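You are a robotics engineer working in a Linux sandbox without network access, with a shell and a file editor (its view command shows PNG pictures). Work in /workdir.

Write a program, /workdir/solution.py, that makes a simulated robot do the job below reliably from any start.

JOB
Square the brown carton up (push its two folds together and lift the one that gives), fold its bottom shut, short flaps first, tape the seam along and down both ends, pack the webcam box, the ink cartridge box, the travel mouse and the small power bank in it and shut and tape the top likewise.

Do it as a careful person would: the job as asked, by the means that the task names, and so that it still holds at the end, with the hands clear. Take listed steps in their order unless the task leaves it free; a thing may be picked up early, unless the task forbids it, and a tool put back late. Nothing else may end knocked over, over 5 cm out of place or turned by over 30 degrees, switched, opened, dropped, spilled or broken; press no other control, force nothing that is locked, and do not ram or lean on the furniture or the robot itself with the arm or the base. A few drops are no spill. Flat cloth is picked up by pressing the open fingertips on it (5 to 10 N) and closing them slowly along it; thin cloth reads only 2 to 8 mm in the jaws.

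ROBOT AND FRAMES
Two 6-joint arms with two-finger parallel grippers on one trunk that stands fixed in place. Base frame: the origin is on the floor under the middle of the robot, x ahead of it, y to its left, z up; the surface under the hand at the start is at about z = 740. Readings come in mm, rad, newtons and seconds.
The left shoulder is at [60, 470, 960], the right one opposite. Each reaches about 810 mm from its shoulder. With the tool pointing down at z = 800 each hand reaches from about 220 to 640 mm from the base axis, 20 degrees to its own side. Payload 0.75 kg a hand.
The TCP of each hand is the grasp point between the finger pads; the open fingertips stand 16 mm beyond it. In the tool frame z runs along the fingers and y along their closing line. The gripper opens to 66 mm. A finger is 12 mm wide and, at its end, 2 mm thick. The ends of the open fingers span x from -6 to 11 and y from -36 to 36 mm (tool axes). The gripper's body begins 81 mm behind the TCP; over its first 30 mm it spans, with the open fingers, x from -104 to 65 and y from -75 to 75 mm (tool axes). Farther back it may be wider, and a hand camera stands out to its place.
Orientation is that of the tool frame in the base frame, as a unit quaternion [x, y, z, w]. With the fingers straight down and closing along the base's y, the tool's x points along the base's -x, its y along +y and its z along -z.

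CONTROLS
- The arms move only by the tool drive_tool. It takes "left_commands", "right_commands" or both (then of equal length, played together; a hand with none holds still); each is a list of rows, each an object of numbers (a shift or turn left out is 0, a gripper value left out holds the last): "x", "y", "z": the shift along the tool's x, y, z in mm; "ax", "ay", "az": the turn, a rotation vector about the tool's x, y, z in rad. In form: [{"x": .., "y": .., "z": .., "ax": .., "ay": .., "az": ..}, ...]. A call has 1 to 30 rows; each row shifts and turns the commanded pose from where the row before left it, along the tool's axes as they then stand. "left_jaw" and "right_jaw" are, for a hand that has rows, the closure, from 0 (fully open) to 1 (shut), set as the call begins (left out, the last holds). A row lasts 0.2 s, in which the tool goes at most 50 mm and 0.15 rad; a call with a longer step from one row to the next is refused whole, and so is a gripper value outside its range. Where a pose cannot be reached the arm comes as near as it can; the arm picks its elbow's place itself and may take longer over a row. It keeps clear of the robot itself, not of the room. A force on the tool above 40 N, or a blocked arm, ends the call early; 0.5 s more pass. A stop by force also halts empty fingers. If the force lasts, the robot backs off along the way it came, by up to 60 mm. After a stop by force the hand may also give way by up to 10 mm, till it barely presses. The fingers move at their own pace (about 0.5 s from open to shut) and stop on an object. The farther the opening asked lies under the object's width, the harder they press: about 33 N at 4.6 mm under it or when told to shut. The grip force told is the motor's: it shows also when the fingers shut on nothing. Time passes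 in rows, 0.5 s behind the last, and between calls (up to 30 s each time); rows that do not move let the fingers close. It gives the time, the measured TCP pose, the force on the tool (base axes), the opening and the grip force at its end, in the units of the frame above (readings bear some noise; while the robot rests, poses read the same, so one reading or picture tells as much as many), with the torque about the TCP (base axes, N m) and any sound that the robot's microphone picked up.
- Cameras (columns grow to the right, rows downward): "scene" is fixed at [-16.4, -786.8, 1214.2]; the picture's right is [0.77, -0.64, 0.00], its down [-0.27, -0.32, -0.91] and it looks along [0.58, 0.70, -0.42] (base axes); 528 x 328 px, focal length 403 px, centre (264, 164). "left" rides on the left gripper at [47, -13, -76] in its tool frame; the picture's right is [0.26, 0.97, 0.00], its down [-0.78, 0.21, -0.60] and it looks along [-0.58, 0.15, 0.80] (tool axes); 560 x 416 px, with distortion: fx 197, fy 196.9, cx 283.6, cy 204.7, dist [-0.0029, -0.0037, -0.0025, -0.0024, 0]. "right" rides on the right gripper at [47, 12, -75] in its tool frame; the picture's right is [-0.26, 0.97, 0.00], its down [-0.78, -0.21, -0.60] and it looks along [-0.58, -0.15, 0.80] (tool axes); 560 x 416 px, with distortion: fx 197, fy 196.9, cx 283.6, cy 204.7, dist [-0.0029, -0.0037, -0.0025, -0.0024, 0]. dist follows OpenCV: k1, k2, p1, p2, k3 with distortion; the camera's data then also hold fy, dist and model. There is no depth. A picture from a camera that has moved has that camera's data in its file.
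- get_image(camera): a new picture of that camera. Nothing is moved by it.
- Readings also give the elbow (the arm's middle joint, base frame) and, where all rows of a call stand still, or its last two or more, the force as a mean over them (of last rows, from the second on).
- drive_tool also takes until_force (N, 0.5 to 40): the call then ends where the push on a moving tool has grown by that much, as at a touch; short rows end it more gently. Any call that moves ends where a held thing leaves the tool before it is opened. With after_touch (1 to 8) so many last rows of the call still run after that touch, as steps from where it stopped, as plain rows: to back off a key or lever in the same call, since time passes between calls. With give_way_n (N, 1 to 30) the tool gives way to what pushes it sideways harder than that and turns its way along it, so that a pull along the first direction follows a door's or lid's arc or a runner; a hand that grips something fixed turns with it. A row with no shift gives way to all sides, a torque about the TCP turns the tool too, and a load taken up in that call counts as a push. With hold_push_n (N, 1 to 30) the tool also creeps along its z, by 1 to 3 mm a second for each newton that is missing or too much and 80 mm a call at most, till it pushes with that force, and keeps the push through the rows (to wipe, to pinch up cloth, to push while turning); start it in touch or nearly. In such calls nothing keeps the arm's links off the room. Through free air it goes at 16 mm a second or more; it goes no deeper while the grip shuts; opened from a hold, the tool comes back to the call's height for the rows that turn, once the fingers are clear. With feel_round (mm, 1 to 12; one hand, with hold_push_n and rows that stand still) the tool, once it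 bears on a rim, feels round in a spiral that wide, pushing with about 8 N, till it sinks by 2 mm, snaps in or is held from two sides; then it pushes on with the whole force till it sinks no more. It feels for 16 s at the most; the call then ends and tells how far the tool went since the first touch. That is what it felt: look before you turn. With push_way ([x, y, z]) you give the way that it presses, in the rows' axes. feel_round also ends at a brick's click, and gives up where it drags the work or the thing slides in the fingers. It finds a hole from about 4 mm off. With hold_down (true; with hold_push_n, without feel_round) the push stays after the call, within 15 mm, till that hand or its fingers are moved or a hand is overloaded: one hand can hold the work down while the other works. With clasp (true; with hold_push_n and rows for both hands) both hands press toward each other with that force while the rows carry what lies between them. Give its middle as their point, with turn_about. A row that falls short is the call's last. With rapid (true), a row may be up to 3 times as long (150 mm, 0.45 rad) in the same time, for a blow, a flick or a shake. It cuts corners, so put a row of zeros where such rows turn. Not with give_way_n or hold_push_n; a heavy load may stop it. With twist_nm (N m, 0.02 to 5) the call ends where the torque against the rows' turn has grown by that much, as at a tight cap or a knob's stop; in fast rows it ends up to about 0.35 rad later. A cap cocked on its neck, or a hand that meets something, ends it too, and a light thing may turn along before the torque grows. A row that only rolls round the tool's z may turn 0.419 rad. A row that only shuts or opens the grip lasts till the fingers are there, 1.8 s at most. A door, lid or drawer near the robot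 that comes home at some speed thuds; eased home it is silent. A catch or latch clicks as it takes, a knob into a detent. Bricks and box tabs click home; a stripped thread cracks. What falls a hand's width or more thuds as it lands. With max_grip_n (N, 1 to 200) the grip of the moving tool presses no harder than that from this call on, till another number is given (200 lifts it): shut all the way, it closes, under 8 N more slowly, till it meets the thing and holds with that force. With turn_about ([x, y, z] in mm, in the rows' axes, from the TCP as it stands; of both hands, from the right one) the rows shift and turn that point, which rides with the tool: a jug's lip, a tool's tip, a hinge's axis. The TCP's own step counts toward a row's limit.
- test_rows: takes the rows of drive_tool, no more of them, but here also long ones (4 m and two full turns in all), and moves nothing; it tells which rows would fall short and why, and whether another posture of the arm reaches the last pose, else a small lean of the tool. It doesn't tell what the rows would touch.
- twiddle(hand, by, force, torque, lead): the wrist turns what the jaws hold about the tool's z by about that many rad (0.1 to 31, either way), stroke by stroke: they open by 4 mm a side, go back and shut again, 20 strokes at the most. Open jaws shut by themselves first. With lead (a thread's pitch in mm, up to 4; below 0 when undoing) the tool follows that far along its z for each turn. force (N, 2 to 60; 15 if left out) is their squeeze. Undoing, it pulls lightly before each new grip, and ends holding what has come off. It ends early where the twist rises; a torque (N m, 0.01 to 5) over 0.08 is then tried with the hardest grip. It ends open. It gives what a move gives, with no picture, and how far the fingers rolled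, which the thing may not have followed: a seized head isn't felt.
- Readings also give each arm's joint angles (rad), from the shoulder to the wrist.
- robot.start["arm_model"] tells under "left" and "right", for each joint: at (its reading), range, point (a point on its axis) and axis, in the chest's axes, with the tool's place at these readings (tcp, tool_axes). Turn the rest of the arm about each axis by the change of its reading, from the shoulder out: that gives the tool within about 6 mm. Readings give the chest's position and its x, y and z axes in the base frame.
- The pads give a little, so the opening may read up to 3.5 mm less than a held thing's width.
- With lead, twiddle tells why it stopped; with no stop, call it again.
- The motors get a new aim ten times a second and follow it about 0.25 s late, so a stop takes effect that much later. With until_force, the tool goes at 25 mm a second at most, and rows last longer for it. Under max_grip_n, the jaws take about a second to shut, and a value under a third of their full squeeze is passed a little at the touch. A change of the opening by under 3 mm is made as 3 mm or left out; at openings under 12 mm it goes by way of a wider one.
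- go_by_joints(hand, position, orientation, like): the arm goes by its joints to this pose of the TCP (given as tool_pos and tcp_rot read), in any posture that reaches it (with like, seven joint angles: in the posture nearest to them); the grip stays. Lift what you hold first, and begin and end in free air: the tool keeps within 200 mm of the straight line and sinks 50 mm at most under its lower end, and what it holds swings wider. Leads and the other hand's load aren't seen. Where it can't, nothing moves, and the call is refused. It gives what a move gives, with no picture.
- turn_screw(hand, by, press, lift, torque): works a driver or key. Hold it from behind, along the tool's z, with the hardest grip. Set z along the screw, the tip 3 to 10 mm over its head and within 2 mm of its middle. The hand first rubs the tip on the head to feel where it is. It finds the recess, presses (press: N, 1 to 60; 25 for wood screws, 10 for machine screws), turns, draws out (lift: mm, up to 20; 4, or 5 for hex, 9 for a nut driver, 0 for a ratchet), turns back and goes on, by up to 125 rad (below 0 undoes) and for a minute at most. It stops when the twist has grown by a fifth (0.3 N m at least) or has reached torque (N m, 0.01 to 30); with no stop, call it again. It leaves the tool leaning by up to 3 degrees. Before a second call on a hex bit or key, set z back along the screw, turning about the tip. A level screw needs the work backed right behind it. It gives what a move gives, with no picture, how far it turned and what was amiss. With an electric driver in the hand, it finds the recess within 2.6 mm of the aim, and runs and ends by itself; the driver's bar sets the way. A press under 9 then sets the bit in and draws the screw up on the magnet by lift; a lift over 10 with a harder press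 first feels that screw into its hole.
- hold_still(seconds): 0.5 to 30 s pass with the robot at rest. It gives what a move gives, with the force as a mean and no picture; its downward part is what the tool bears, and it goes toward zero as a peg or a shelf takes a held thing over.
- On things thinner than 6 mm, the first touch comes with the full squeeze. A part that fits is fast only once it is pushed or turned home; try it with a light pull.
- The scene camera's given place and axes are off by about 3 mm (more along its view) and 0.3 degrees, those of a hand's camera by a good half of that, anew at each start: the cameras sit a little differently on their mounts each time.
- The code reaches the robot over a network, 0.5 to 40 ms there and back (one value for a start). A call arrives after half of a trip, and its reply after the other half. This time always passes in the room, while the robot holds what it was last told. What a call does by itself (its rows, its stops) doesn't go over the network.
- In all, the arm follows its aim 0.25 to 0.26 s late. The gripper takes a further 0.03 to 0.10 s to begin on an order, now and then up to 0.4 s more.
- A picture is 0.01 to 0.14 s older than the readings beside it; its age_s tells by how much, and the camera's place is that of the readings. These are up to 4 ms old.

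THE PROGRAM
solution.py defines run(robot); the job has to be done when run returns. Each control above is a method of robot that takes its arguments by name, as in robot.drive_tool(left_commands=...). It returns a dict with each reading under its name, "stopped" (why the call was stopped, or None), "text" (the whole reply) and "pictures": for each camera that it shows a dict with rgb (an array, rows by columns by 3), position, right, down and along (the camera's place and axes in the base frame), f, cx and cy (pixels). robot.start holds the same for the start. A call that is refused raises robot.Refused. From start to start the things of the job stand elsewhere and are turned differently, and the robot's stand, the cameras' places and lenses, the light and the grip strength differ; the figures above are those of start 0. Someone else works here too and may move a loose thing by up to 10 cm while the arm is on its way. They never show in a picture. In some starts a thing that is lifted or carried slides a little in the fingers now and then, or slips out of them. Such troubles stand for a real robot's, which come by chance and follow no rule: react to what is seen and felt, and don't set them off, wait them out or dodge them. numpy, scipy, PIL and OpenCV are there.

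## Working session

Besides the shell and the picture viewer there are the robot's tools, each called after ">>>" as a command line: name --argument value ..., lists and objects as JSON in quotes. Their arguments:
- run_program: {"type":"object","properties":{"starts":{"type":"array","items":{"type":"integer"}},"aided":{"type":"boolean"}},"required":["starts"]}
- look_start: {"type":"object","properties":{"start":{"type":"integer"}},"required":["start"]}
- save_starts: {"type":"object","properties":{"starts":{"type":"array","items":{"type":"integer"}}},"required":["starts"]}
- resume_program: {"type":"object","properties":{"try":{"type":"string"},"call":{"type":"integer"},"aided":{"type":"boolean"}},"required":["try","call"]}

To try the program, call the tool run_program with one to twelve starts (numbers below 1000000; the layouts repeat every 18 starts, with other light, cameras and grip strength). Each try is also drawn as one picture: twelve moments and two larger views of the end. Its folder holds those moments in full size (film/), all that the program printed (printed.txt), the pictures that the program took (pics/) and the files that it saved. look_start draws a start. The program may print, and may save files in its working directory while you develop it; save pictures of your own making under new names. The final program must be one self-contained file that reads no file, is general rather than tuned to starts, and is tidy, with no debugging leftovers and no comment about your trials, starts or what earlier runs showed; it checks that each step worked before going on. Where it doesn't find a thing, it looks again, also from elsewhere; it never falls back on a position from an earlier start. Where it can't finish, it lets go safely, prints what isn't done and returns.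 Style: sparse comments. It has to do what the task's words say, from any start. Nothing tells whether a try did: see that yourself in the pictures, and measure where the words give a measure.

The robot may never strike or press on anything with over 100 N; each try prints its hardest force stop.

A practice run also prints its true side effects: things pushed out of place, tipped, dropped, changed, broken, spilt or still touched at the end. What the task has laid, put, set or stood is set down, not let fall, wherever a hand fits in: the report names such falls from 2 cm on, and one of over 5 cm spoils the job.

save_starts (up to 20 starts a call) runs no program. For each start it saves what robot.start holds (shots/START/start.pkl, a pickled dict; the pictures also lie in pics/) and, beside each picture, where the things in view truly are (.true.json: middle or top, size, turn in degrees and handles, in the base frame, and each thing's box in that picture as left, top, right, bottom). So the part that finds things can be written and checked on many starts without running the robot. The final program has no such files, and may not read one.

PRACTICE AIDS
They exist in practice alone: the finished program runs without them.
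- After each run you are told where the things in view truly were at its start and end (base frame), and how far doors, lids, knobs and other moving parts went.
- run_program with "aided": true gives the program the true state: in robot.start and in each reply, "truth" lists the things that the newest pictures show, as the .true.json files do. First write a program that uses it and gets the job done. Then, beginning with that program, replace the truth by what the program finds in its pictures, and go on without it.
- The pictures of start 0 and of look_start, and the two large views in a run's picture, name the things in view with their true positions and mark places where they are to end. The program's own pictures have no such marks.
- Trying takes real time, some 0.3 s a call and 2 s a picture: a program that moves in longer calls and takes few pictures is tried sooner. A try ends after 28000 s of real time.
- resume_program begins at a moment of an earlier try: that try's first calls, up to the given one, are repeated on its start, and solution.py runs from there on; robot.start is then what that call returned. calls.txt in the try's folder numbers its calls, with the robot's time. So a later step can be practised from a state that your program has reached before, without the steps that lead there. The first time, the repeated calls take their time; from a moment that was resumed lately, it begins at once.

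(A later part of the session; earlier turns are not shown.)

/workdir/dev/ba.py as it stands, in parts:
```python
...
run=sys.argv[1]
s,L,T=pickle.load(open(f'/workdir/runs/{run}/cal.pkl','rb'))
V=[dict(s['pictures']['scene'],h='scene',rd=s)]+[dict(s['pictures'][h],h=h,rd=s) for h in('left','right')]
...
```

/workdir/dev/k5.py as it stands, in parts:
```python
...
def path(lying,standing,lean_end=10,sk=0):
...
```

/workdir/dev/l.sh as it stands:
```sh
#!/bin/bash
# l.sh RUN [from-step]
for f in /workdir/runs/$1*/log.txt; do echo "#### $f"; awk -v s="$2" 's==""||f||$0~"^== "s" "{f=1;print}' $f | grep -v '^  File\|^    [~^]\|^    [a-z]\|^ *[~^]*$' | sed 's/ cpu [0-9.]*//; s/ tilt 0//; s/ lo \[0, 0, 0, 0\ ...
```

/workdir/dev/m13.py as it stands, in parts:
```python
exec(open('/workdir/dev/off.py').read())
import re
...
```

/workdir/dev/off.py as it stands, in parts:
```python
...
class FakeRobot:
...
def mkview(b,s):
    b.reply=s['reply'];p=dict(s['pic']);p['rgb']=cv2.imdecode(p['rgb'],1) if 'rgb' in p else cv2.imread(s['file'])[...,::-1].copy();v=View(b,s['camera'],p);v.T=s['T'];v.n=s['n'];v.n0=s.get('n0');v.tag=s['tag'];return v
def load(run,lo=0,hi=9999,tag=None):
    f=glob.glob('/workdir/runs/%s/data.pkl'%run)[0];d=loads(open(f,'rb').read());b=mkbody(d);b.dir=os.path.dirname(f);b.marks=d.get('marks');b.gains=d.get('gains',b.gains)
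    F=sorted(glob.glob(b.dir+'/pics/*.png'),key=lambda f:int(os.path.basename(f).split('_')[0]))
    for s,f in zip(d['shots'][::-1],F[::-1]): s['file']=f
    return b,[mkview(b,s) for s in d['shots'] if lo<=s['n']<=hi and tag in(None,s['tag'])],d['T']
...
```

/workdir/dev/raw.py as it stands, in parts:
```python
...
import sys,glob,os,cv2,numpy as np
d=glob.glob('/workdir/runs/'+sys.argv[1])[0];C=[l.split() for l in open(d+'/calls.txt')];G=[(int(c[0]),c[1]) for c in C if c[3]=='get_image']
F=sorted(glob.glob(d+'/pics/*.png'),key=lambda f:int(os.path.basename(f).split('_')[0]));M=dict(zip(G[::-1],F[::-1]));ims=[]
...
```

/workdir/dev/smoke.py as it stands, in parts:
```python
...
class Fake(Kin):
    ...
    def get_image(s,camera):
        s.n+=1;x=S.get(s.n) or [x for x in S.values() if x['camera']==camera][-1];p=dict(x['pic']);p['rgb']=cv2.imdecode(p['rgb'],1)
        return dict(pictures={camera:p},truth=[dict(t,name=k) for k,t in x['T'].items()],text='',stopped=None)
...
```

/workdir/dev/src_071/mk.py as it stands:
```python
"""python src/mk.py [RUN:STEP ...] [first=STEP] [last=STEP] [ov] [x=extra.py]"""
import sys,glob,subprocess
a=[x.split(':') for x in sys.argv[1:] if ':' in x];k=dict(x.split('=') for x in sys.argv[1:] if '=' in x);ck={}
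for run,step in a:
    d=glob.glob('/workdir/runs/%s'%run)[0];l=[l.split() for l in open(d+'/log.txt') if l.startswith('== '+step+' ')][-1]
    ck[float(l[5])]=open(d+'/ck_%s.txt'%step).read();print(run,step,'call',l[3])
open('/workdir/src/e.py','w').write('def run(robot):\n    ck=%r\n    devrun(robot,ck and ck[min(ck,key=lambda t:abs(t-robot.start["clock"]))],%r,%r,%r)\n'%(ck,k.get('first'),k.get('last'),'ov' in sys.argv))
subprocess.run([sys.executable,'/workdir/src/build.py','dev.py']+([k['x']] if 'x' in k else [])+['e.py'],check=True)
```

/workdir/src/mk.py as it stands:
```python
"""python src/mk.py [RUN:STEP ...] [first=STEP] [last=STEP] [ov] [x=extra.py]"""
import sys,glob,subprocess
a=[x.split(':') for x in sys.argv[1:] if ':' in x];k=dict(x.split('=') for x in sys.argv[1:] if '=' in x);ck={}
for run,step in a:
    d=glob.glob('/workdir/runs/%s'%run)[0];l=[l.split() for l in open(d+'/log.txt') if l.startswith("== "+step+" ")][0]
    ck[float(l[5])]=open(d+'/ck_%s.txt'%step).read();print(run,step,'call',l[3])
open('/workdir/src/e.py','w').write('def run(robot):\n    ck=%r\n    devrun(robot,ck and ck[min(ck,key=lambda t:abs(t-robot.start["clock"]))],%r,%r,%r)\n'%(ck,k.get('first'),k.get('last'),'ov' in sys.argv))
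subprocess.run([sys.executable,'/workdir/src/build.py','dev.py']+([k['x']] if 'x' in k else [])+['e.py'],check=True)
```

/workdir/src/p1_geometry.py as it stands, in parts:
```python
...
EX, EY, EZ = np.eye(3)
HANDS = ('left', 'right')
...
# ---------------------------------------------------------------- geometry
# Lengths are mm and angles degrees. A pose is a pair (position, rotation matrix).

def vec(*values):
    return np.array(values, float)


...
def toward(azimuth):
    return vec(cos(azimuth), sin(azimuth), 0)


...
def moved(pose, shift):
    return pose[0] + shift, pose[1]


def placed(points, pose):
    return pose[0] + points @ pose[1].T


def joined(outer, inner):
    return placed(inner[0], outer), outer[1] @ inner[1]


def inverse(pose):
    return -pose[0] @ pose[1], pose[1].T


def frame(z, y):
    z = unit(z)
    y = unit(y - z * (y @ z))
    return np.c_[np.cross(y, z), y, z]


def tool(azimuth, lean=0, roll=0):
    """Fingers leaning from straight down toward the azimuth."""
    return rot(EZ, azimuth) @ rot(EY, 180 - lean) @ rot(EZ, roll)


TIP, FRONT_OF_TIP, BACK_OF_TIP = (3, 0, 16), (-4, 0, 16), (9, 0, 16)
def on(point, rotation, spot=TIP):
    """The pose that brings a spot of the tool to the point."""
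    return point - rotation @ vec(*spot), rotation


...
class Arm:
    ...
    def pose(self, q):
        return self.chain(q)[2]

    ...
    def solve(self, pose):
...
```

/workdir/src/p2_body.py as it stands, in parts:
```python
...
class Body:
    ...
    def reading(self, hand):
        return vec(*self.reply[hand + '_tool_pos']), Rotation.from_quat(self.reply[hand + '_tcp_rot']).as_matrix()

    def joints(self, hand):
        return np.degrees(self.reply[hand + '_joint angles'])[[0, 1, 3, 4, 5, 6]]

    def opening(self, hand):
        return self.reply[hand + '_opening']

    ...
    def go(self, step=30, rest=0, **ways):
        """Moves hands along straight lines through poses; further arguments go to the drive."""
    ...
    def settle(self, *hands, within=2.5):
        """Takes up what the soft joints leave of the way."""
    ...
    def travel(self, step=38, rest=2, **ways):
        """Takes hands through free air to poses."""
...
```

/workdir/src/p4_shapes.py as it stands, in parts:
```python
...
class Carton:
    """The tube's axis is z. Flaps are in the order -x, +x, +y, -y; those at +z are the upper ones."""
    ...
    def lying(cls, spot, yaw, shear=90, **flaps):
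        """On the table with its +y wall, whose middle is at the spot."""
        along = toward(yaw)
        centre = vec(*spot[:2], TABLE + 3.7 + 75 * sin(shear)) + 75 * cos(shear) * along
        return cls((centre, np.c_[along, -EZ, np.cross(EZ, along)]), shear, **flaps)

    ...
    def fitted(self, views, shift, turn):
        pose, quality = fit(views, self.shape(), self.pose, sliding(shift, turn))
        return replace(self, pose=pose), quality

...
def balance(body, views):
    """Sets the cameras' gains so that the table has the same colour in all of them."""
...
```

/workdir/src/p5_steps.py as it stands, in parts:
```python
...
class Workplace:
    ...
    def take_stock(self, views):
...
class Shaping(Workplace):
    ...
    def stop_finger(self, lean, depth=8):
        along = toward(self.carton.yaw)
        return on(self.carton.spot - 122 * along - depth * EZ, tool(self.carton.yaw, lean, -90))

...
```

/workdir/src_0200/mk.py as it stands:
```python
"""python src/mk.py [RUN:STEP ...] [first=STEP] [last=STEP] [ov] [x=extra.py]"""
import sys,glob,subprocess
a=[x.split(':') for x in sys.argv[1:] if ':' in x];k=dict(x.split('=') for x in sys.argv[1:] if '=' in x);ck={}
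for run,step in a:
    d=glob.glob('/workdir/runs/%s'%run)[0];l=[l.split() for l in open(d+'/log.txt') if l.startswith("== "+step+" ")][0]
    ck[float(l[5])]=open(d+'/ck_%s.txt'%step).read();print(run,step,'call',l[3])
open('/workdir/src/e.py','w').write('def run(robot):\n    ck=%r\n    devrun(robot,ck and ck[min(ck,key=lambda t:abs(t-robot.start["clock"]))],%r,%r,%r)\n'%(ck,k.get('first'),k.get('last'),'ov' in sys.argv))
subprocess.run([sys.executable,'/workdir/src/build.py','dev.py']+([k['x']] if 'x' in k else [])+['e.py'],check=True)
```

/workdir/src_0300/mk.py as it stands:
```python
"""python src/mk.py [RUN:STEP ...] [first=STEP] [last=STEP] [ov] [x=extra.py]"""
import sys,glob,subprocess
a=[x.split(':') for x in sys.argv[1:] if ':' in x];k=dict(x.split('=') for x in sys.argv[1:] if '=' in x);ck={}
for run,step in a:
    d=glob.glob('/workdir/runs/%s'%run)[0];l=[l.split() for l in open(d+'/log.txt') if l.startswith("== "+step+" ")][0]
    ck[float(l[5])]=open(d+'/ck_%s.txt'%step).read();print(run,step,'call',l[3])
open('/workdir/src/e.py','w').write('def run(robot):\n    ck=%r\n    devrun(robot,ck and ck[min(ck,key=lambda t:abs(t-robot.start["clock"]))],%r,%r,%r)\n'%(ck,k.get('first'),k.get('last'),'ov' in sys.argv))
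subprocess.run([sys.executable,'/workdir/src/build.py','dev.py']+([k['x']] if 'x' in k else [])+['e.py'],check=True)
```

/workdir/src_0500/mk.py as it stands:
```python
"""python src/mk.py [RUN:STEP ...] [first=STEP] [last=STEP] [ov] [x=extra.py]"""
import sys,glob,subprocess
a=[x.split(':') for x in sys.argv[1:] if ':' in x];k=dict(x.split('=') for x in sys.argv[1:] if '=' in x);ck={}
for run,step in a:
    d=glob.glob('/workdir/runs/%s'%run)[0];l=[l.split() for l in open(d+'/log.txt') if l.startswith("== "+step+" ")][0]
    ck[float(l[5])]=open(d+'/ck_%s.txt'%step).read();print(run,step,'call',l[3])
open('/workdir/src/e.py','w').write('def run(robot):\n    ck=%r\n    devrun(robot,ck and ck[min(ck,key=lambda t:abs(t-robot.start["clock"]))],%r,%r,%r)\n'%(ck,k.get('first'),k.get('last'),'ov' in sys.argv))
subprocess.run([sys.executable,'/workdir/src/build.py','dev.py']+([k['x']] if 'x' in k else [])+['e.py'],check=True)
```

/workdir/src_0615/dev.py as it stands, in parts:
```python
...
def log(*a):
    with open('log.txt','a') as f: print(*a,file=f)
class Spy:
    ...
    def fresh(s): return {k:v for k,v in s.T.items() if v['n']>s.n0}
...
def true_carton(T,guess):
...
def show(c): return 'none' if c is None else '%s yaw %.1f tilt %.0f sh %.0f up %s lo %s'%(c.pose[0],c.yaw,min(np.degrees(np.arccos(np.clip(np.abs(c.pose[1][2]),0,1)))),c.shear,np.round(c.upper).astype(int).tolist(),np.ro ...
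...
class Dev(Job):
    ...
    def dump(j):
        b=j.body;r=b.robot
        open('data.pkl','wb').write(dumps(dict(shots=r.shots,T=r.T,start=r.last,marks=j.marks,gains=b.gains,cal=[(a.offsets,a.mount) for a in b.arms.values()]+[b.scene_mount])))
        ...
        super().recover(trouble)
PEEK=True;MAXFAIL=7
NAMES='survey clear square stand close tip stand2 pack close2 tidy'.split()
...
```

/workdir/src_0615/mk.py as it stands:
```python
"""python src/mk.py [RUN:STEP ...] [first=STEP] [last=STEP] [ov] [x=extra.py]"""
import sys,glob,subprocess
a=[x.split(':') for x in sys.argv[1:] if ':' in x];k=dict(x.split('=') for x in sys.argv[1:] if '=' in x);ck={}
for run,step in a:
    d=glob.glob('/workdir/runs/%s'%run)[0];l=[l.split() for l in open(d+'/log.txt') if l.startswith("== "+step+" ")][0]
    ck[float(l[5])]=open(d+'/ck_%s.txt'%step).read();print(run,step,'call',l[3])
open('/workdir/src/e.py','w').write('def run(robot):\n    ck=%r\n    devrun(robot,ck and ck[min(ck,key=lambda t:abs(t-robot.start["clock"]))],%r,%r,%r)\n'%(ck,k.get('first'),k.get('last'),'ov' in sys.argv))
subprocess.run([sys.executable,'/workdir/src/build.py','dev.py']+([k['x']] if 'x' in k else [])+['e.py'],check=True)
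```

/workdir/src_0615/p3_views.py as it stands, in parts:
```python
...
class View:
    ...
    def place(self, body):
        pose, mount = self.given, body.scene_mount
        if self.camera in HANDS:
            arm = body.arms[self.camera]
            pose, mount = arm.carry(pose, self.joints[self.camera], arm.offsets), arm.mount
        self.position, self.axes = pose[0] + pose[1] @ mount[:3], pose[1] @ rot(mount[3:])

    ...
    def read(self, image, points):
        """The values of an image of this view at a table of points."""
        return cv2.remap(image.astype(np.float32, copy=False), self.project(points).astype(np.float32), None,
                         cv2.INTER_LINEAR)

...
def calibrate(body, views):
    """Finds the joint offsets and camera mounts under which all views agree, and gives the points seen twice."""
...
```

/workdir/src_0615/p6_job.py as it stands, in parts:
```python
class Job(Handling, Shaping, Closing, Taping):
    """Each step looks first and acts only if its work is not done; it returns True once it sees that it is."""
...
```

View /workdir/v/a.png

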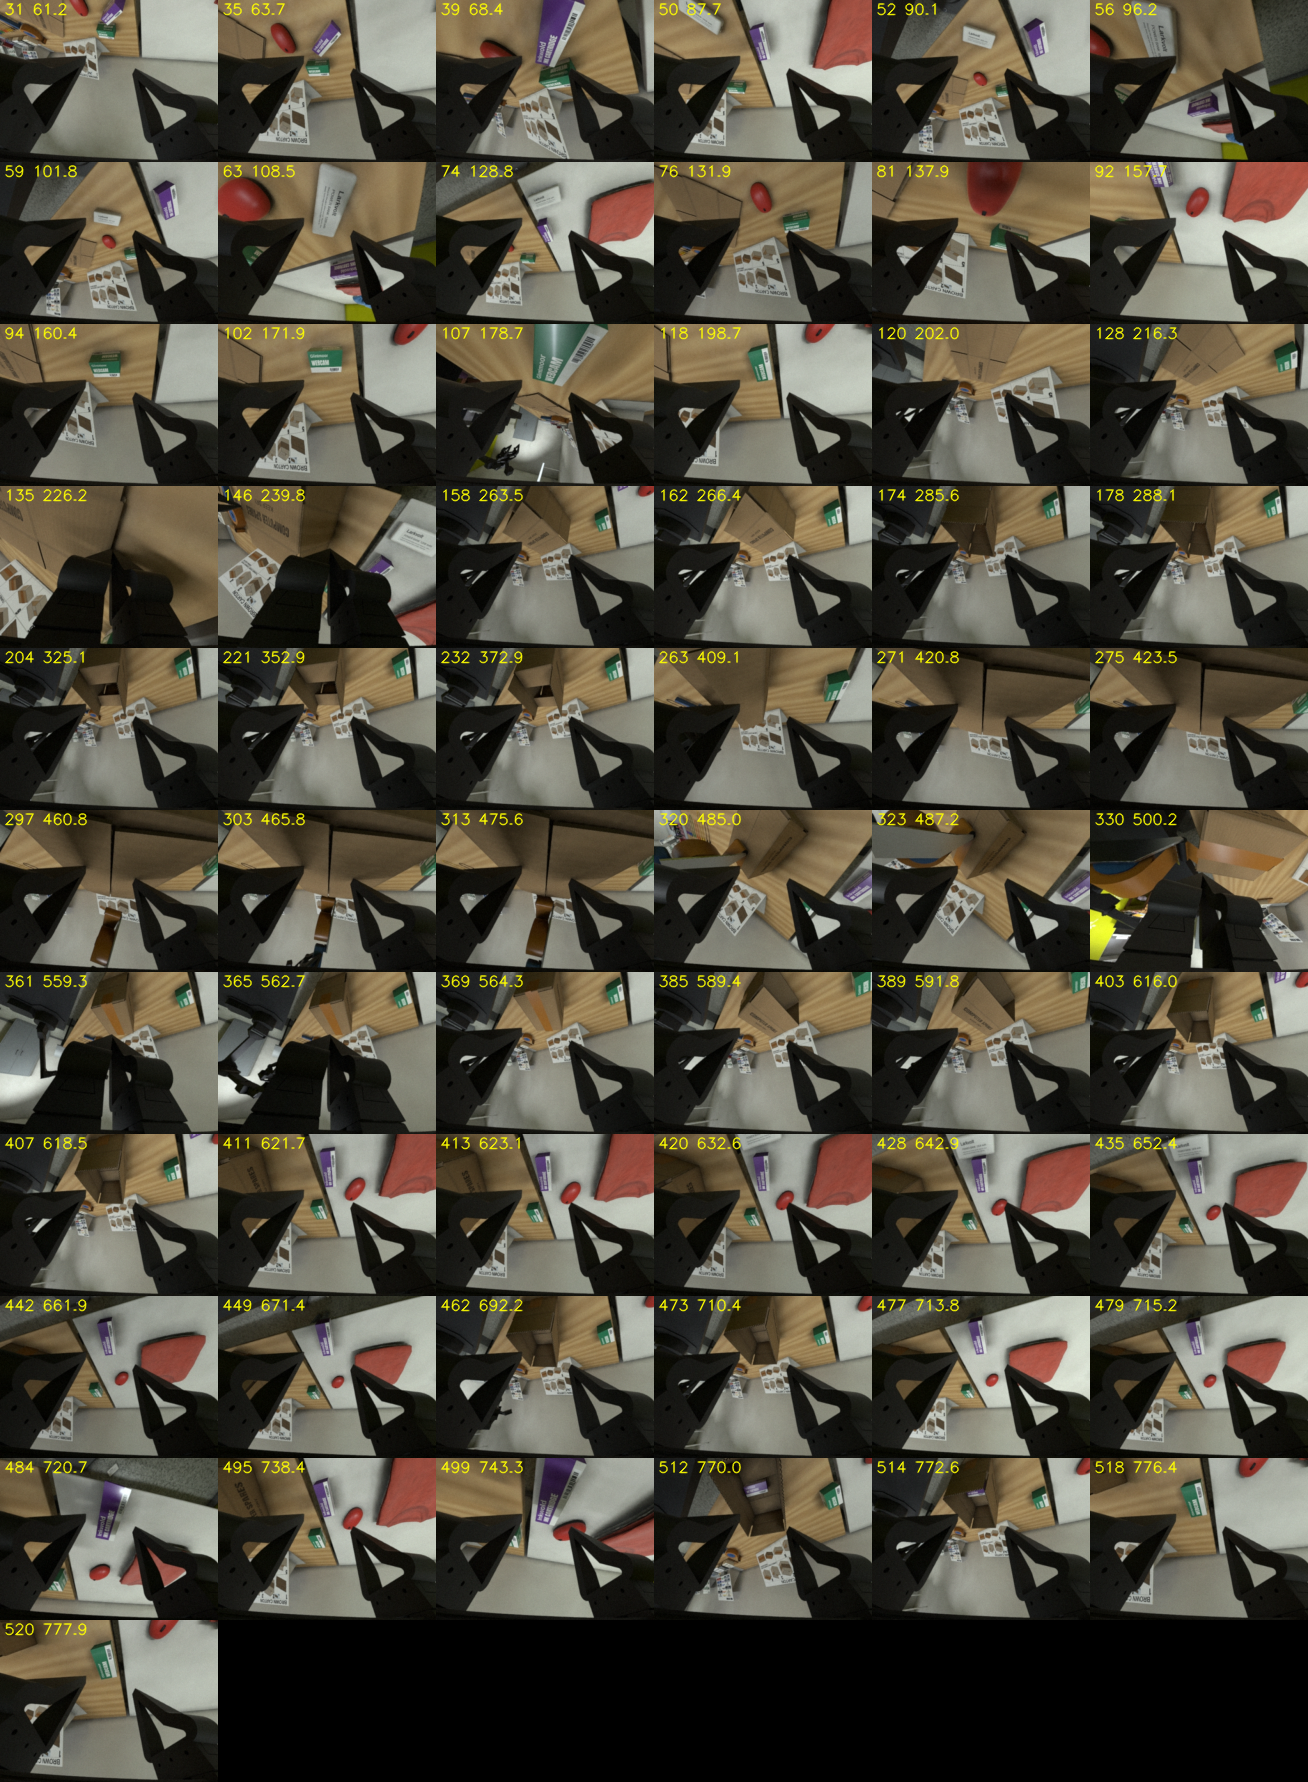

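```bash
cd /workdir && export OMP_NUM_THREADS=1 OPENBLAS_NUM_THREADS=1 && cp solution.py final_091.py && sed -i 's/^PEEK=True;MAXFAIL=7/PEEK=True;MAXFAIL=4/' src/dev.py && python src/mk.py last=stand
```

```text
(no output)
```

>>> run_program --starts '[112,119]' --aided true

```text
start 112: the program ran to its end; ended at 311 s after 204 calls; force stops 0; side effects: none; picture: runs/092_start112/film.png
truly, at the start (base frame, mm): brown carton middle [410.0, -169.0, 742.0], turned -103.0 degrees; webcam box middle [596.0, 143.0, 765.0], turned 161.0 degrees; brown carton inside top [366.0, -159.0, 818.0], turned -103.0 degrees; ink cartridge box middle [443.0, 174.0, 764.0], turned 15.0 degrees; travel mouse middle [478.0, 58.0, 756.0], turned 117.0 degrees; small power bank middle [306.0, 55.0, 751.0], turned -76.0 degrees; brown carton back wall middle [377.0, -315.0, 751.0], turned to 178.0 degrees (shut 90.0, open 0.0); brown carton left wall middle [418.0, -134.0, 748.0], turned to 2.0 degrees (shut 90.0, open 0.0); brown carton back top flap middle [464.0, -335.0, 751.0], turned to 0.0 degrees (shut 90.0, open 0.0); brown carton front top flap middle [497.0, -188.0, 742.0], turned to 0.0 degrees (shut 90.0, open 0.0); brown carton left top flap middle [501.0, -153.0, 748.0], turned to 0.0 degrees (shut 90.0, open 0.0); brown carton back bottom flap middle [290.0, -295.0, 751.0], turned to 0.0 degrees (shut 90.0, open 0.0); brown carton front bottom flap middle [323.0, -149.0, 742.0], turned to 0.0 degrees (shut 90.0, open 0.0); brown carton left bottom flap middle [335.0, -116.0, 748.0], turned to 0.0 degrees (shut 90.0, open 0.0); leaflet middle [756.0, -180.0, 873.0], turned -108.0 degrees; blue tape gun middle [457.0, -543.0, 769.0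], turned -10.0 degrees
truly, at the end (base frame, mm): brown carton middle [388.0, -69.0, 742.0], turned -85.0 degrees; webcam box middle [596.0, 143.0, 765.0], turned 161.0 degrees; ink cartridge box middle [426.0, 351.0, 758.0], turned -90.0 degrees; travel mouse middle [330.0, 351.0, 756.0], turned 3.0 degrees; small power bank middle [521.0, 349.0, 751.0], turned 91.0 degrees; brown carton back bottom flap middle [301.0, -86.0, 895.0], turned to 0.0 degrees (shut 90.0, open 0.0); brown carton back wall middle [389.0, -79.0, 895.0], turned to 93.9 degrees (shut 90.0, open 0.0); brown carton right bottom flap middle [314.0, -192.0, 818.0], turned to -0.0 degrees (shut 90.0, open 0.0); brown carton right wall middle [398.0, -185.0, 818.0], turned to 86.1 degrees (shut 90.0, open 0.0); brown carton left bottom flap middle [295.0, 30.0, 819.0], turned to 0.0 degrees (shut 90.0, open 0.0); brown carton back top flap middle [478.0, -71.0, 895.0], turned to 0.0 degrees (shut 90.0, open 0.0); brown carton left wall middle [379.0, 38.0, 819.0], turned to 86.1 degrees (shut 90.0, open 0.0); brown carton right top flap middle [483.0, -178.0, 818.0], turned to -0.0 degrees (shut 90.0, open 0.0); brown carton left top flap middle [464.0, 45.0, 819.0], turned to 0.0 degrees (shut 90.0, open 0.0); brown carton front bottom flap middle [300.0, -76.0, 742.0], turned to 0.2 degrees (shut 90.0, open 0.0); brown carton front top flap middle [477.0, -61.0, 742.0], turned to 0.3 degrees (shut 90.0, open 0.0)
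truly, parts that move: brown carton back wall turns from 90 (shut) to 0 (open) degrees: 178 at the start, 45 to 178 on the way, 93.9 at the end; brown carton left wall turns from 90 (shut) to 0 (open) degrees: 2 at the start, 2 to 135 on the way, 86.1 at the end; brown carton back top flap turns from 90 (shut) to 0 (open) degrees: 0 at the start, 0 to 0 on the way, 0 at the end; brown carton front top flap turns from 90 (shut) to 0 (open) degrees: 0 at the start, 0 to 0.3 on the way, 0.3 at the end; brown carton left top flap turns from 90 (shut) to 0 (open) degrees: 0 at the start, 0 to 0 on the way, 0 at the end; brown carton back bottom flap turns from 90 (shut) to 0 (open) degrees: 0 at the start, 0 to 0 on the way, 0 at the end; brown carton front bottom flap turns from 90 (shut) to 0 (open) degrees: 0 at the start, 0 to 0.2 on the way, 0.2 at the end; brown carton left bottom flap turns from 90 (shut) to 0 (open) degrees: 0 at the start, 0 to 0 on the way, 0 at the end
Setback: stopped in row 6 (left hand): the held thing left the tool; the commanded pose is now the measured one
Setback: stopped in row 6 (left hand): the held thing left the tool; the commanded pose is now the measured one

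start 119: the program ran to its end; ended at 268 s after 162 calls; force stops 0; side effects: none; picture: runs/092_start119/film.png
truly, at the start (base frame, mm): brown carton middle [408.0, -230.0, 742.0], turned -118.0 degrees; webcam box middle [513.0, 82.0, 765.0], turned 99.0 degrees; brown carton inside top [369.0, -209.0, 818.0], turned -118.0 degrees; ink cartridge box middle [487.0, -62.0, 764.0], turned -168.0 degrees; travel mouse middle [402.0, 33.0, 756.0], turned -136.0 degrees; small power bank middle [303.0, 89.0, 751.0], turned 99.0 degrees; brown carton back wall middle [338.0, -362.0, 751.0], turned to 178.0 degrees (shut 90.0, open 0.0); brown carton back bottom flap middle [259.0, -321.0, 751.0], turned to 0.0 degrees (shut 90.0, open 0.0); brown carton right bottom flap middle [246.0, -354.0, 744.0], turned to -0.0 degrees (shut 90.0, open 0.0); brown carton back top flap middle [416.0, -404.0, 751.0], turned to 0.0 degrees (shut 90.0, open 0.0); brown carton front bottom flap middle [330.0, -188.0, 742.0], turned to 0.0 degrees (shut 90.0, open 0.0); brown carton left wall middle [424.0, -199.0, 748.0], turned to 2.0 degrees (shut 90.0, open 0.0); brown carton left bottom flap middle [349.0, -159.0, 748.0], turned to 0.0 degrees (shut 90.0, open 0.0); brown carton front top flap middle [487.0, -272.0, 742.0], turned to 0.0 degrees (shut 90.0, open 0.0); brown carton left top flap middle [500.0, -239.0, 748.0], turned to 0.0 degrees (shut 90.0, open 0.0); blue tape gun middle [439.0, -557.0, 769.0], turned -4.0 degrees
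truly, at the end (base frame, mm): brown carton middle [405.0, -49.0, 742.0], turned -90.0 degrees; webcam box middle [528.0, 298.0, 765.0], turned 90.0 degrees; ink cartridge box middle [595.0, 188.0, 764.0], turned 179.0 degrees; travel mouse middle [337.0, 301.0, 756.0], turned 0.0 degrees; small power bank middle [432.0, 299.0, 751.0], turned -91.0 degrees; brown carton back bottom flap middle [316.0, -63.0, 895.0], turned to 0.0 degrees (shut 90.0, open 0.0); brown carton back wall middle [405.0, -62.0, 895.0], turned to 95.2 degrees (shut 90.0, open 0.0); brown carton right bottom flap middle [321.0, -168.0, 818.0], turned to -0.0 degrees (shut 90.0, open 0.0); brown carton left bottom flap middle [319.0, 56.0, 819.0], turned to 0.0 degrees (shut 90.0, open 0.0); brown carton right wall middle [405.0, -167.0, 818.0], turned to 84.8 degrees (shut 90.0, open 0.0); brown carton back top flap middle [494.0, -61.0, 895.0], turned to 0.0 degrees (shut 90.0, open 0.0); brown carton left wall middle [404.0, 57.0, 819.0], turned to 84.8 degrees (shut 90.0, open 0.0); brown carton right top flap middle [490.0, -166.0, 818.0], turned to -0.0 degrees (shut 90.0, open 0.0); brown carton left top flap middle [489.0, 57.0, 819.0], turned to 0.0 degrees (shut 90.0, open 0.0); brown carton front bottom flap middle [316.0, -49.0, 742.0], turned to 0.1 degrees (shut 90.0, open 0.0); brown carton front top flap middle [493.0, -48.0, 742.0], turned to 0.2 degrees (shut 90.0, open 0.0)
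truly, parts that move: brown carton back wall turns from 90 (shut) to 0 (open) degrees: 178 at the start, 45 to 178 on the way, 95.2 at the end; brown carton back bottom flap turns from 90 (shut) to 0 (open) degrees: 0 at the start, 0 to 0 on the way, 0 at the end; brown carton right bottom flap turns from 90 (shut) to 0 (open) degrees: -0 at the start, -0 to -0 on the way, -0 at the end; brown carton back top flap turns from 90 (shut) to 0 (open) degrees: 0 at the start, 0 to 0 on the way, 0 at the end; brown carton front bottom flap turns from 90 (shut) to 0 (open) degrees: 0 at the start, 0 to 0.1 on the way, 0.1 at the end; brown carton left wall turns from 90 (shut) to 0 (open) degrees: 2 at the start, 2 to 135 on the way, 84.8 at the end; brown carton left bottom flap turns from 90 (shut) to 0 (open) degrees: 0 at the start, 0 to 0 on the way, 0 at the end; brown carton front top flap turns from 90 (shut) to 0 (open) degrees: 0 at the start, 0 to 0.2 on the way, 0.2 at the end
```

```bash
cd /workdir && dev/l.sh 092 square | grep -v '^ b '
```

```text
#### /workdir/runs/092_start112/log.txt

== square call 157 clock 241.2 real 239
 161 245s shear q 0.44 [ 395.3 -250.8 746.3] yaw -103.4 sh 2 up [0,0,0,0]  err [ 2. -8.4] -0.7 sh 2 [0. 0. 0. 0.]
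 169 258s locate q 0.44 [ 392.7 -106.3 746.3] yaw -84.6 sh 2 up [0,0,0,0]  err [ 3.9 -7.3] -0.5
 192 288s shear q 0.53 [382.7 -23.1 818.6] yaw -86.0 sh 93 up [0,0,0,0]  err [-1. -4.5] 0.7 sh 92 [ 0. -0. 0. 0.]
 204 311s shear q 0.47 [387.3 -78.2 818.4] yaw -85.8 sh 85 up [0,0,0,0]  err [-1.7 -4.5] -0.6 sh 86 [ 0. -0. 0. 0.]
== stand call 204 clock 311.1 real 337
end call 204 clock 311.1 real 337

#### /workdir/runs/092_start119/log.txt

== square call 111 clock 186.6 real 195
 115 190s shear q 0.52 [ 369. -298. 746.3] yaw -117.7 sh 2 up [0,0,0,0]  err [-3.9 -1.9] 0.2 sh 2 [ 0. -0. 0. 0.]
 124 209s locate q 0.55 [ 368.3 -165.3 746.3] yaw -111.2 sh 2 up [0,0,0,0]  err [-3.2 -2.6] 0.5
 132 220s locate q 0.52 [ 387.7 -100.6 746.3] yaw -89.1 sh 2 up [0,0,0,0]  err [-2.8 -2.1] 0.6
 150 244s shear q 0.52 [398.5 -13.6 818.5] yaw -90.3 sh 86 up [0,0,0,0]  err [-3.6 0.6] -0.5 sh 89 [ 0. -0. 0. 0.]
 162 268s shear q 0.55 [400.9 -56.4 818.4] yaw -89.4 sh 85 up [0,0,0,0]  err [-3.8 -1.1] 0.3 sh 85 [ 0. -0. 0. 0.]
== stand call 162 clock 267.7 real 293
end call 162 clock 267.7 real 293
```

```bash
cd /workdir && export OMP_NUM_THREADS=1 OPENBLAS_NUM_THREADS=1 && cat runs/091_start112/pics/000_left.json; cat > dev/rawload.py <<'EOF'
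exec(open('/workdir/dev/off.py').read())
import json
MOUNT={'left':(vec(47,-13,-76),frame(vec(-.58,.15,.8),vec(-.78,.21,-.6))),'right':(vec(47,12,-75),frame(vec(-.58,-.15,.8),vec(-.78,-.21,-.6)))}
def rawload(run,lo=0,hi=9999,stock=False):
    "job (calibrated) and views of an unaided run"
    d=glob.glob('/workdir/runs/'+run)[0];C=[l.split() for l in open(d+'/calls.txt')];G=[int(c[0]) for c in C if c[3]=='get_image']
    F=sorted(glob.glob(d+'/pics/*.png'),key=lambda f:int(os.path.basename(f).split('_')[0]));S=[];last={};n0=0
    D={int(c[0]) for c in C if c[3]!='get_image'}
    for n,f in list(zip(G[::-1],F[::-1]))[::-1]:
        p=json.load(open(f[:-3]+'json'));cam=f[:-4].split('_')[-1];S.append(dict(n=n,n0=max([k for k in D if k<n]+[0]),camera=cam,pic=p,file=f,T={},tag=''))
    def rep(h,p):
        t=joined((vec(*p['position']),frame(vec(*p['along']),vec(*p['down']))),inverse(MOUNT[h]));q=np.radians(Arm(h).solve(t))
        return {h+'_tool_pos':t[0],h+'_tcp_rot':Rotation.from_matrix(t[1]).as_quat(),h+'_joint angles':np.insert(q,2,0),h+'_opening':66}
    for h in HANDS: last.update(rep(h,json.load(open(d+'/pics/000_%s.json'%h))))
    for s in S:
        for o in S:
            if o['n0']==s['n0'] and o['camera'] in HANDS: last.update(rep(o['camera'],o['pic']))
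        s['reply']=dict(last)
    j=Job(FakeRobot(S[0]['reply']));b=j.body;V=[mkview(b,s) for s in S[:20]];cf=d+'/cal.pkl'
    if os.path.exists(cf):
        (b.arms['left'].offsets,b.arms['left'].mount,b.arms['right'].offsets,b.arms['right'].mount,b.scene_mount)=pickle.load(open(cf,'rb'))
        for v in V: v.place(b)
    else:
        calibrate(b,V);pickle.dump((b.arms['left'].offsets,b.arms['left'].mount,b.arms['right'].offsets,b.arms['right'].mount,b.scene_mount),open(cf,'wb'))
    j.take_stock(V) if stock else balance(b,V)
    return j,[mkview(b,s) for s in S if lo<=s['n']<=hi]
EOF
cat > /tmp/a.py <<'EOF'
exec(open('/workdir/dev/rawload.py').read())
j,V=rawload('091_start119',95,270,True)
for n0 in sorted({v.n0 for v in V}):
    W=[v for v in V if v.n0==n0]
    if len(W)==3:
        c,q=Carton.lying((385,0),-90,2).fitted(W,45,16);print(n0,show(c),'q %.2f'%q,c.spot)
EOF
python /tmp/a.py; sed -n 118,200p runs/091_start119/calls.txt | awk '{printf "%s:%s:%s ", $1,$2,substr($4,1,1)}'
```

```text
{"position": [291.7, 92.3, 1085.1], "right": [-0.2536, 0.9671, 0.0217], "down": [0.7832, 0.192, 0.5914], "along": [0.5678, 0.167, -0.8061], "f": 197.0, "cx": 283.6, "cy": 204.7, "fy": 196.9, "dist": [-0.0029, -0.0037, -0.0025, -0.0024, 0], "model": "radial", "age_s": 0.027}111 [448.1 -95.4 746.3] yaw -105.9 tilt 0 sh 2 up [0, 0, 0, 0] lo [0, 0, 0, 0] q 0.19 [468.6 -23.3 740. ]
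120 [426.2 -22.4 746.3] yaw -112.2 tilt 0 sh 2 up [0, 0, 0, 0] lo [0, 0, 0, 0] q 0.28 [454.5  47.  740. ]
128 [ 389.8 -102.2  746.3] yaw -90.1 tilt 0 sh 2 up [0, 0, 0, 0] lo [0, 0, 0, 0] q 0.52 [390.  -27.2 740. ]
142 [388.7 -94.5 746.3] yaw -90.5 tilt 0 sh 2 up [0, 0, 0, 0] lo [0, 0, 0, 0] q 0.51 [389.5 -19.6 740. ]
149 [395.9 -88.9 746.3] yaw -88.8 tilt 0 sh 2 up [0, 0, 0, 0] lo [0, 0, 0, 0] q 0.34 [394.3 -13.9 740. ]
161 [394.8 -88.9 746.3] yaw -89.7 tilt 0 sh 2 up [0, 0, 0, 0] lo [0, 0, 0, 0] q 0.50 [394.4 -13.9 740. ]
176 [394.6 -88.1 746.3] yaw -89.2 tilt 0 sh 2 up [0, 0, 0, 0] lo [0, 0, 0, 0] q 0.51 [393.5 -13.2 740. ]
191 [394.7 -88.2 746.3] yaw -89.1 tilt 0 sh 2 up [0, 0, 0, 0] lo [0, 0, 0, 0] q 0.50 [393.6 -13.3 740. ]
198 [393.2 -72.5 746.3] yaw -89.0 tilt 0 sh 2 up [0, 0, 0, 0] lo [0, 0, 0, 0] q 0.50 [391.9   2.5 740. ]
210 [394.3 -72.3 746.3] yaw -89.7 tilt 0 sh 2 up [0, 0, 0, 0] lo [0, 0, 0, 0] q 0.51 [394.    2.7 740. ]
218 [379.1 -89.6 746.3] yaw -92.9 tilt 0 sh 2 up [0, 0, 0, 0] lo [0, 0, 0, 0] q 0.51 [382.9 -14.8 740. ]
233 [378.  -89.9 746.3] yaw -92.7 tilt 0 sh 2 up [0, 0, 0, 0] lo [0, 0, 0, 0] q 0.52 [381.6 -15.  740. ]
240 [378.2 -74.3 746.3] yaw -92.9 tilt 0 sh 2 up [0, 0, 0, 0] lo [0, 0, 0, 0] q 0.45 [382.    0.6 740. ]
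251 [377.7 -76.1 746.3] yaw -93.2 tilt 0 sh 2 up [0, 0, 0, 0] lo [0, 0, 0, 0] q 0.50 [381.8  -1.3 740. ]
118:203.4:d 119:204.5:d 120:207.9:d 121:207.9:g 122:207.9:g 123:207.9:g 124:211.5:d 125:213.2:d 126:215.5:d 127:216.6:d 128:219.4:d 129:219.4:g 130:219.4:g 131:219.4:g 132:223.8:d 133:224.7:d 134:226.6:d 135:228.3:d 136:232.6:d 137:234.9:d 138:239.2:d 139:242.8:d 140:244.1:d 141:245.4:d 142:248.3:d 143:248.3:g 144:248.3:g 145:248.4:g 146:253.2:d 147:254.2:d 148:256.1:d 149:259.0:d 150:259.0:g 151:259.0:g 152:259.0:g 153:261.2:d 154:262.9:d 155:267.2:d 156:269.5:d 157:273.8:d 158:277.3:d 159:278.6:d 160:280.0:d 161:282.9:d 162:282.9:g 163:282.9:g 164:283.0:g 165:287.9:d 166:288.8:d 167:289.7:d 168:291.7:d 169:293.2:d 170:297.5:d 171:299.8:d 172:304.1:d 173:307.6:d 174:308.9:d 175:310.3:d 176:313.2:d 177:313.2:g 178:313.2:g 179:313.2:g 180:318.6:d 181:319.7:d 182:320.6:d 183:322.5:d 184:324.0:d 185:328.3:d 186:330.6:d 187:334.9:d 188:338.5:d 189:339.8:d 190:341.1:d 191:344.1:d 192:344.1:g 193:344.1:g 194:344.1:g 195:349.3:d 196:350.2:d 197:352.1:d 198:355.1:d 199:355.1:g 200:355.1:g 
```

View /workdir/runs/091_start119/film.png

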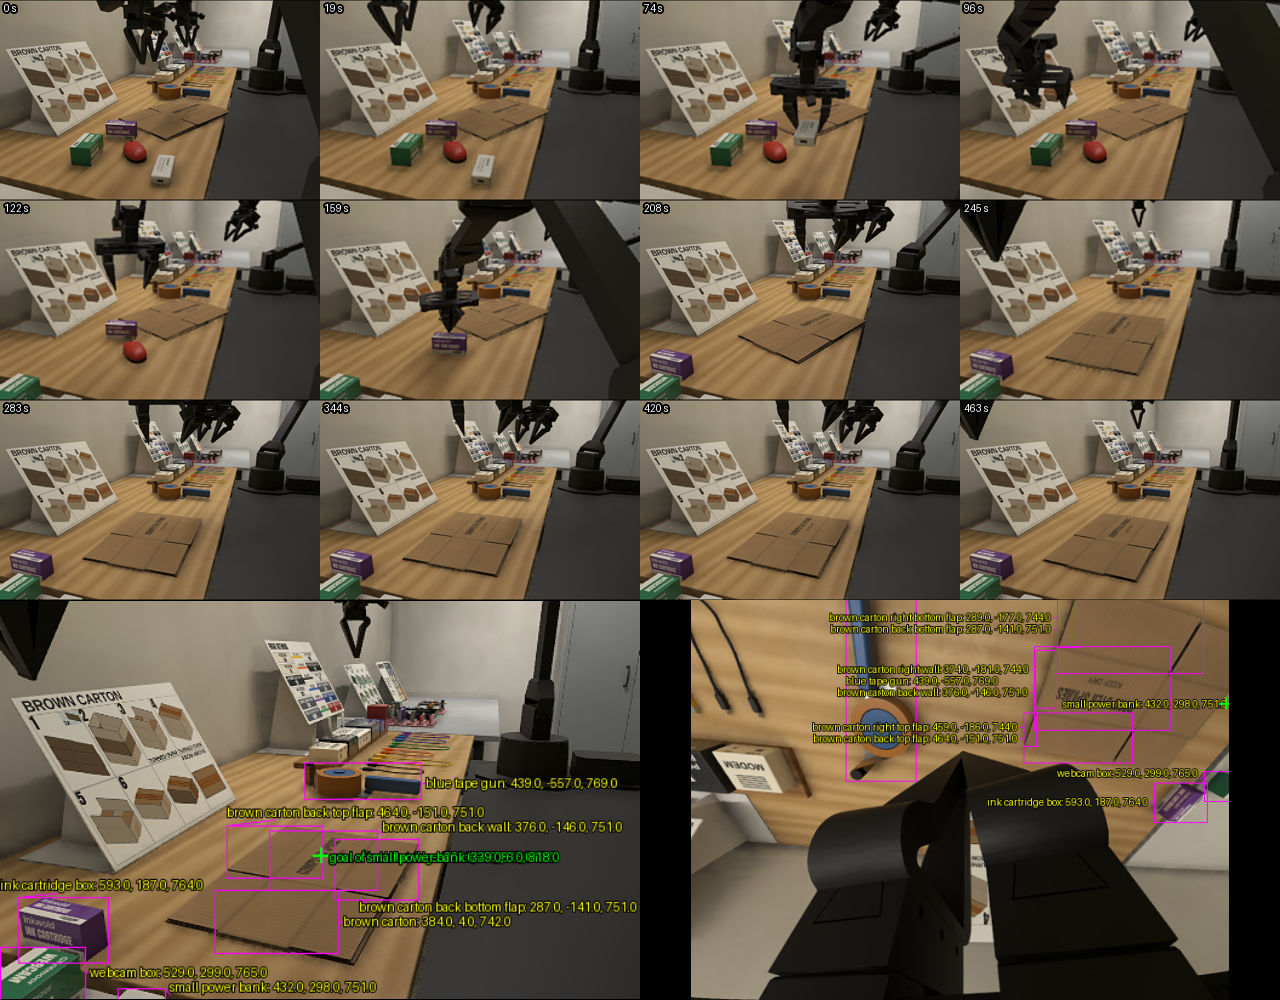

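```bash
cd /workdir && export OMP_NUM_THREADS=1 OPENBLAS_NUM_THREADS=1 && cat > src/x1.py <<'EOF'

def pop(s, lean):
    body, flat = s.body, s.carton
    def finger(overlap, height):
        return on(flat.spot + (268 - overlap) * toward(flat.yaw) + height * EZ, tool(flat.yaw + 190, lean), BACK_OF_TIP)
    def note(w):
        body.robot.get_image(camera='scene');c=true_carton(body.robot.fresh(),flat);r=body.reply
        t=placed(vec(*BACK_OF_TIP),body.pose('right'))-flat.spot;l=placed(vec(*TIP),body.pose('left'))-flat.spot;a=toward(flat.yaw)
        log(w,'R ov %.1f z %.1f'%(268-t@a,t[2]),r['right_force'],'L %.1f z %.1f'%(l@a+122,l[2]),r['left_force'],c and 'sh %.0f slid %.0f'%(c.shear,(c.spot-flat.spot)@a))
    s.travel(left=moved(s.stop_finger(30), 75 * EZ), right=finger(-12, 65), left_jaw=1, right_jaw=1)
    body.settle(*HANDS);note('above')
    body.go(left=s.stop_finger(30), right=finger(-12, -4), step=15, rest=1);note('down')
    for o,h in ((-4,-3),(4,-2),(11,-1),(18,0),(20,6),(22,12),(23,18),(25,26),(26,33)):
        body.go(right=finger(o,h),step=8,rest=1);note((o,h))
    raise Halt
Dev.pop=pop
EOF
python src/mk.py 092_start119:square x=x1.py; grep -h "SETBACK.*pop" runs/0[78]*/log.txt | cut -c1-140 | head
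```

```text
092_start119 square call 111
  153 257s SETBACK stopped in row 5 (right hand): the force on the tool passed its limit at 40 N (t @ square_up:1307 pop:1255
  160 262s SETBACK stopped in row 5 (right hand): the force on the tool passed its limit at 40 N (t @ square_up:1307 pop:1255
  117 198s SETBACK stopped in row 6 (right hand): the force on the tool passed its limit at 40 N (t @ square_up:1335 pop:1283
```

>>> resume_program --try "092_start119" --call 111 --aided true

```text
start 119: the program ran to its end; ended at 237 s after 44 calls; force stops 0; side effects: spares carton is still touched; spares carton right is still touched; spares carton back is still touched; picture: runs/093_start119/film.png
truly, at the start (base frame, mm): brown carton middle [408.0, -230.0, 742.0], turned -118.0 degrees; webcam box middle [513.0, 82.0, 765.0], turned 99.0 degrees; brown carton inside top [369.0, -209.0, 818.0], turned -118.0 degrees; ink cartridge box middle [487.0, -62.0, 764.0], turned -168.0 degrees; travel mouse middle [402.0, 33.0, 756.0], turned -136.0 degrees; small power bank middle [303.0, 89.0, 751.0], turned 99.0 degrees; brown carton back wall middle [338.0, -362.0, 751.0], turned to 178.0 degrees (shut 90.0, open 0.0); brown carton back bottom flap middle [259.0, -321.0, 751.0], turned to 0.0 degrees (shut 90.0, open 0.0); brown carton right bottom flap middle [246.0, -354.0, 744.0], turned to -0.0 degrees (shut 90.0, open 0.0); brown carton back top flap middle [416.0, -404.0, 751.0], turned to 0.0 degrees (shut 90.0, open 0.0); brown carton front bottom flap middle [330.0, -188.0, 742.0], turned to 0.0 degrees (shut 90.0, open 0.0); brown carton left wall middle [424.0, -199.0, 748.0], turned to 2.0 degrees (shut 90.0, open 0.0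); brown carton left bottom flap middle [349.0, -159.0, 748.0], turned to 0.0 degrees (shut 90.0, open 0.0); brown carton front top flap middle [487.0, -272.0, 742.0], turned to 0.0 degrees (shut 90.0, open 0.0); brown carton left top flap middle [500.0, -239.0, 748.0], turned to 0.0 degrees (shut 90.0, open 0.0); blue tape gun middle [439.0, -557.0, 769.0], turned -4.0 degrees
truly, at the end (base frame, mm): brown carton middle [394.0, -15.0, 748.0], turned -89.0 degrees; webcam box middle [528.0, 298.0, 765.0], turned 90.0 degrees; brown carton inside top [349.0, -12.0, 825.0], turned -89.0 degrees; ink cartridge box middle [595.0, 188.0, 764.0], turned 179.0 degrees; small power bank middle [432.0, 299.0, 751.0], turned -91.0 degrees; brown carton left wall middle [393.0, 20.0, 752.0], turned to 2.0 degrees (shut 90.0, open 0.0); brown carton right wall middle [397.0, -200.0, 761.0], turned to 2.0 degrees (shut 90.0, open 0.0); brown carton left top flap middle [478.0, 22.0, 752.0], turned to 0.0 degrees (shut 90.0, open 0.0); brown carton right top flap middle [482.0, -198.0, 761.0], turned to -0.0 degrees (shut 90.0, open 0.0); brown carton left bottom flap middle [308.0, 18.0, 752.0], turned to 0.0 degrees (shut 90.0, open 0.0); brown carton back wall middle [397.0, -165.0, 765.0], turned to 178.0 degrees (shut 90.0, open 0.0); brown carton right bottom flap middle [313.0, -202.0, 761.0], turned to -0.0 degrees (shut 90.0, open 0.0); brown carton front top flap middle [483.0, -14.0, 748.0], turned to 0.1 degrees (shut 90.0, open 0.0); brown carton back top flap middle [486.0, -163.0, 765.0], turned to 0.0 degrees (shut 90.0, open 0.0); brown carton front bottom flap middle [305.0, -17.0, 748.0], turned to 0.1 degrees (shut 90.0, open 0.0); brown carton back bottom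 flap middle [308.0, -166.0, 765.0], turned to 0.0 degrees (shut 90.0, open 0.0)
truly, parts that move: brown carton back wall turns from 90 (shut) to 0 (open) degrees: 178 at the start, 178 to 178 on the way, 178 at the end; brown carton back bottom flap turns from 90 (shut) to 0 (open) degrees: 0 at the start, 0 to 0 on the way, 0 at the end; brown carton right bottom flap turns from 90 (shut) to 0 (open) degrees: -0 at the start, -0 to -0 on the way, -0 at the end; brown carton back top flap turns from 90 (shut) to 0 (open) degrees: 0 at the start, 0 to 0 on the way, 0 at the end; brown carton front bottom flap turns from 90 (shut) to 0 (open) degrees: 0 at the start, 0 to 0.1 on the way, 0.1 at the end; brown carton left wall turns from 90 (shut) to 0 (open) degrees: 2 at the start, 2 to 2 on the way, 2 at the end; brown carton left bottom flap turns from 90 (shut) to 0 (open) degrees: 0 at the start, 0 to 0 on the way, 0 at the end; brown carton front top flap turns from 90 (shut) to 0 (open) degrees: 0 at the start, 0 to 0.1 on the way, 0.1 at the end
```

```bash
cd /workdir && cat runs/093*/log.txt | tail -14
```

```text
  132 221s locate q 0.52 cpu 0.9  [ 388.6 -100.3  746.3] yaw -89.4 tilt 0 sh 2 up [0, 0, 0, 0] lo [0, 0, 0, 0]
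            err [-2.5 -2.3] 0.7
above R ov -10.6 z 66.3 [-5.9, 0.4, 2.8] L 0.5 z 67.7 [-7.8, 4.7, 1.9] sh 2 slid -2
down R ov -11.0 z 1.4 [-9.7, -4.2, 16.0] L 1.6 z 0.9 [-9.6, 11.3, 19.0] sh 2 slid -2
(-4, -3) R ov -10.8 z 1.4 [-11.4, -8.8, 16.0] L 1.6 z 0.9 [-9.8, 11.8, 19.0] sh 2 slid -2
(4, -2) R ov -10.6 z 1.4 [-11.8, -14.1, 17.1] L 1.5 z 0.9 [-10.0, 11.3, 18.8] sh 2 slid -2
(11, -1) R ov -9.7 z 1.3 [-14.5, -20.4, 23.2] L 1.5 z 0.8 [-10.9, 12.6, 22.4] sh 2 slid -2
(18, 0) R ov 8.5 z 1.4 [-4.4, -7.5, 6.1] L 1.7 z 1.1 [-8.9, 10.7, 16.0] sh 2 slid -10
(20, 6) R ov 8.3 z 1.5 [-2.1, -6.9, -2.2] L 2.0 z 0.8 [-9.7, 10.3, 16.0] sh 2 slid -10
(22, 12) R ov 8.5 z 4.2 [2.5, -4.9, -7.7] L 2.0 z 0.8 [-9.0, 10.2, 16.3] sh 2 slid -9
(23, 18) R ov 9.1 z 10.4 [3.4, -6.1, -7.0] L 2.1 z 0.8 [-8.9, 9.6, 16.9] sh 2 slid -9
(25, 26) R ov 9.4 z 17.8 [3.9, -6.7, -6.2] L 2.1 z 0.8 [-9.9, 10.0, 15.8] sh 2 slid -10
(26, 33) R ov 9.7 z 24.5 [2.6, -6.8, -7.3] L 2.1 z 0.8 [-9.8, 10.0, 15.4] sh 2 slid -10
end call 155 clock 236.9 real 57
```

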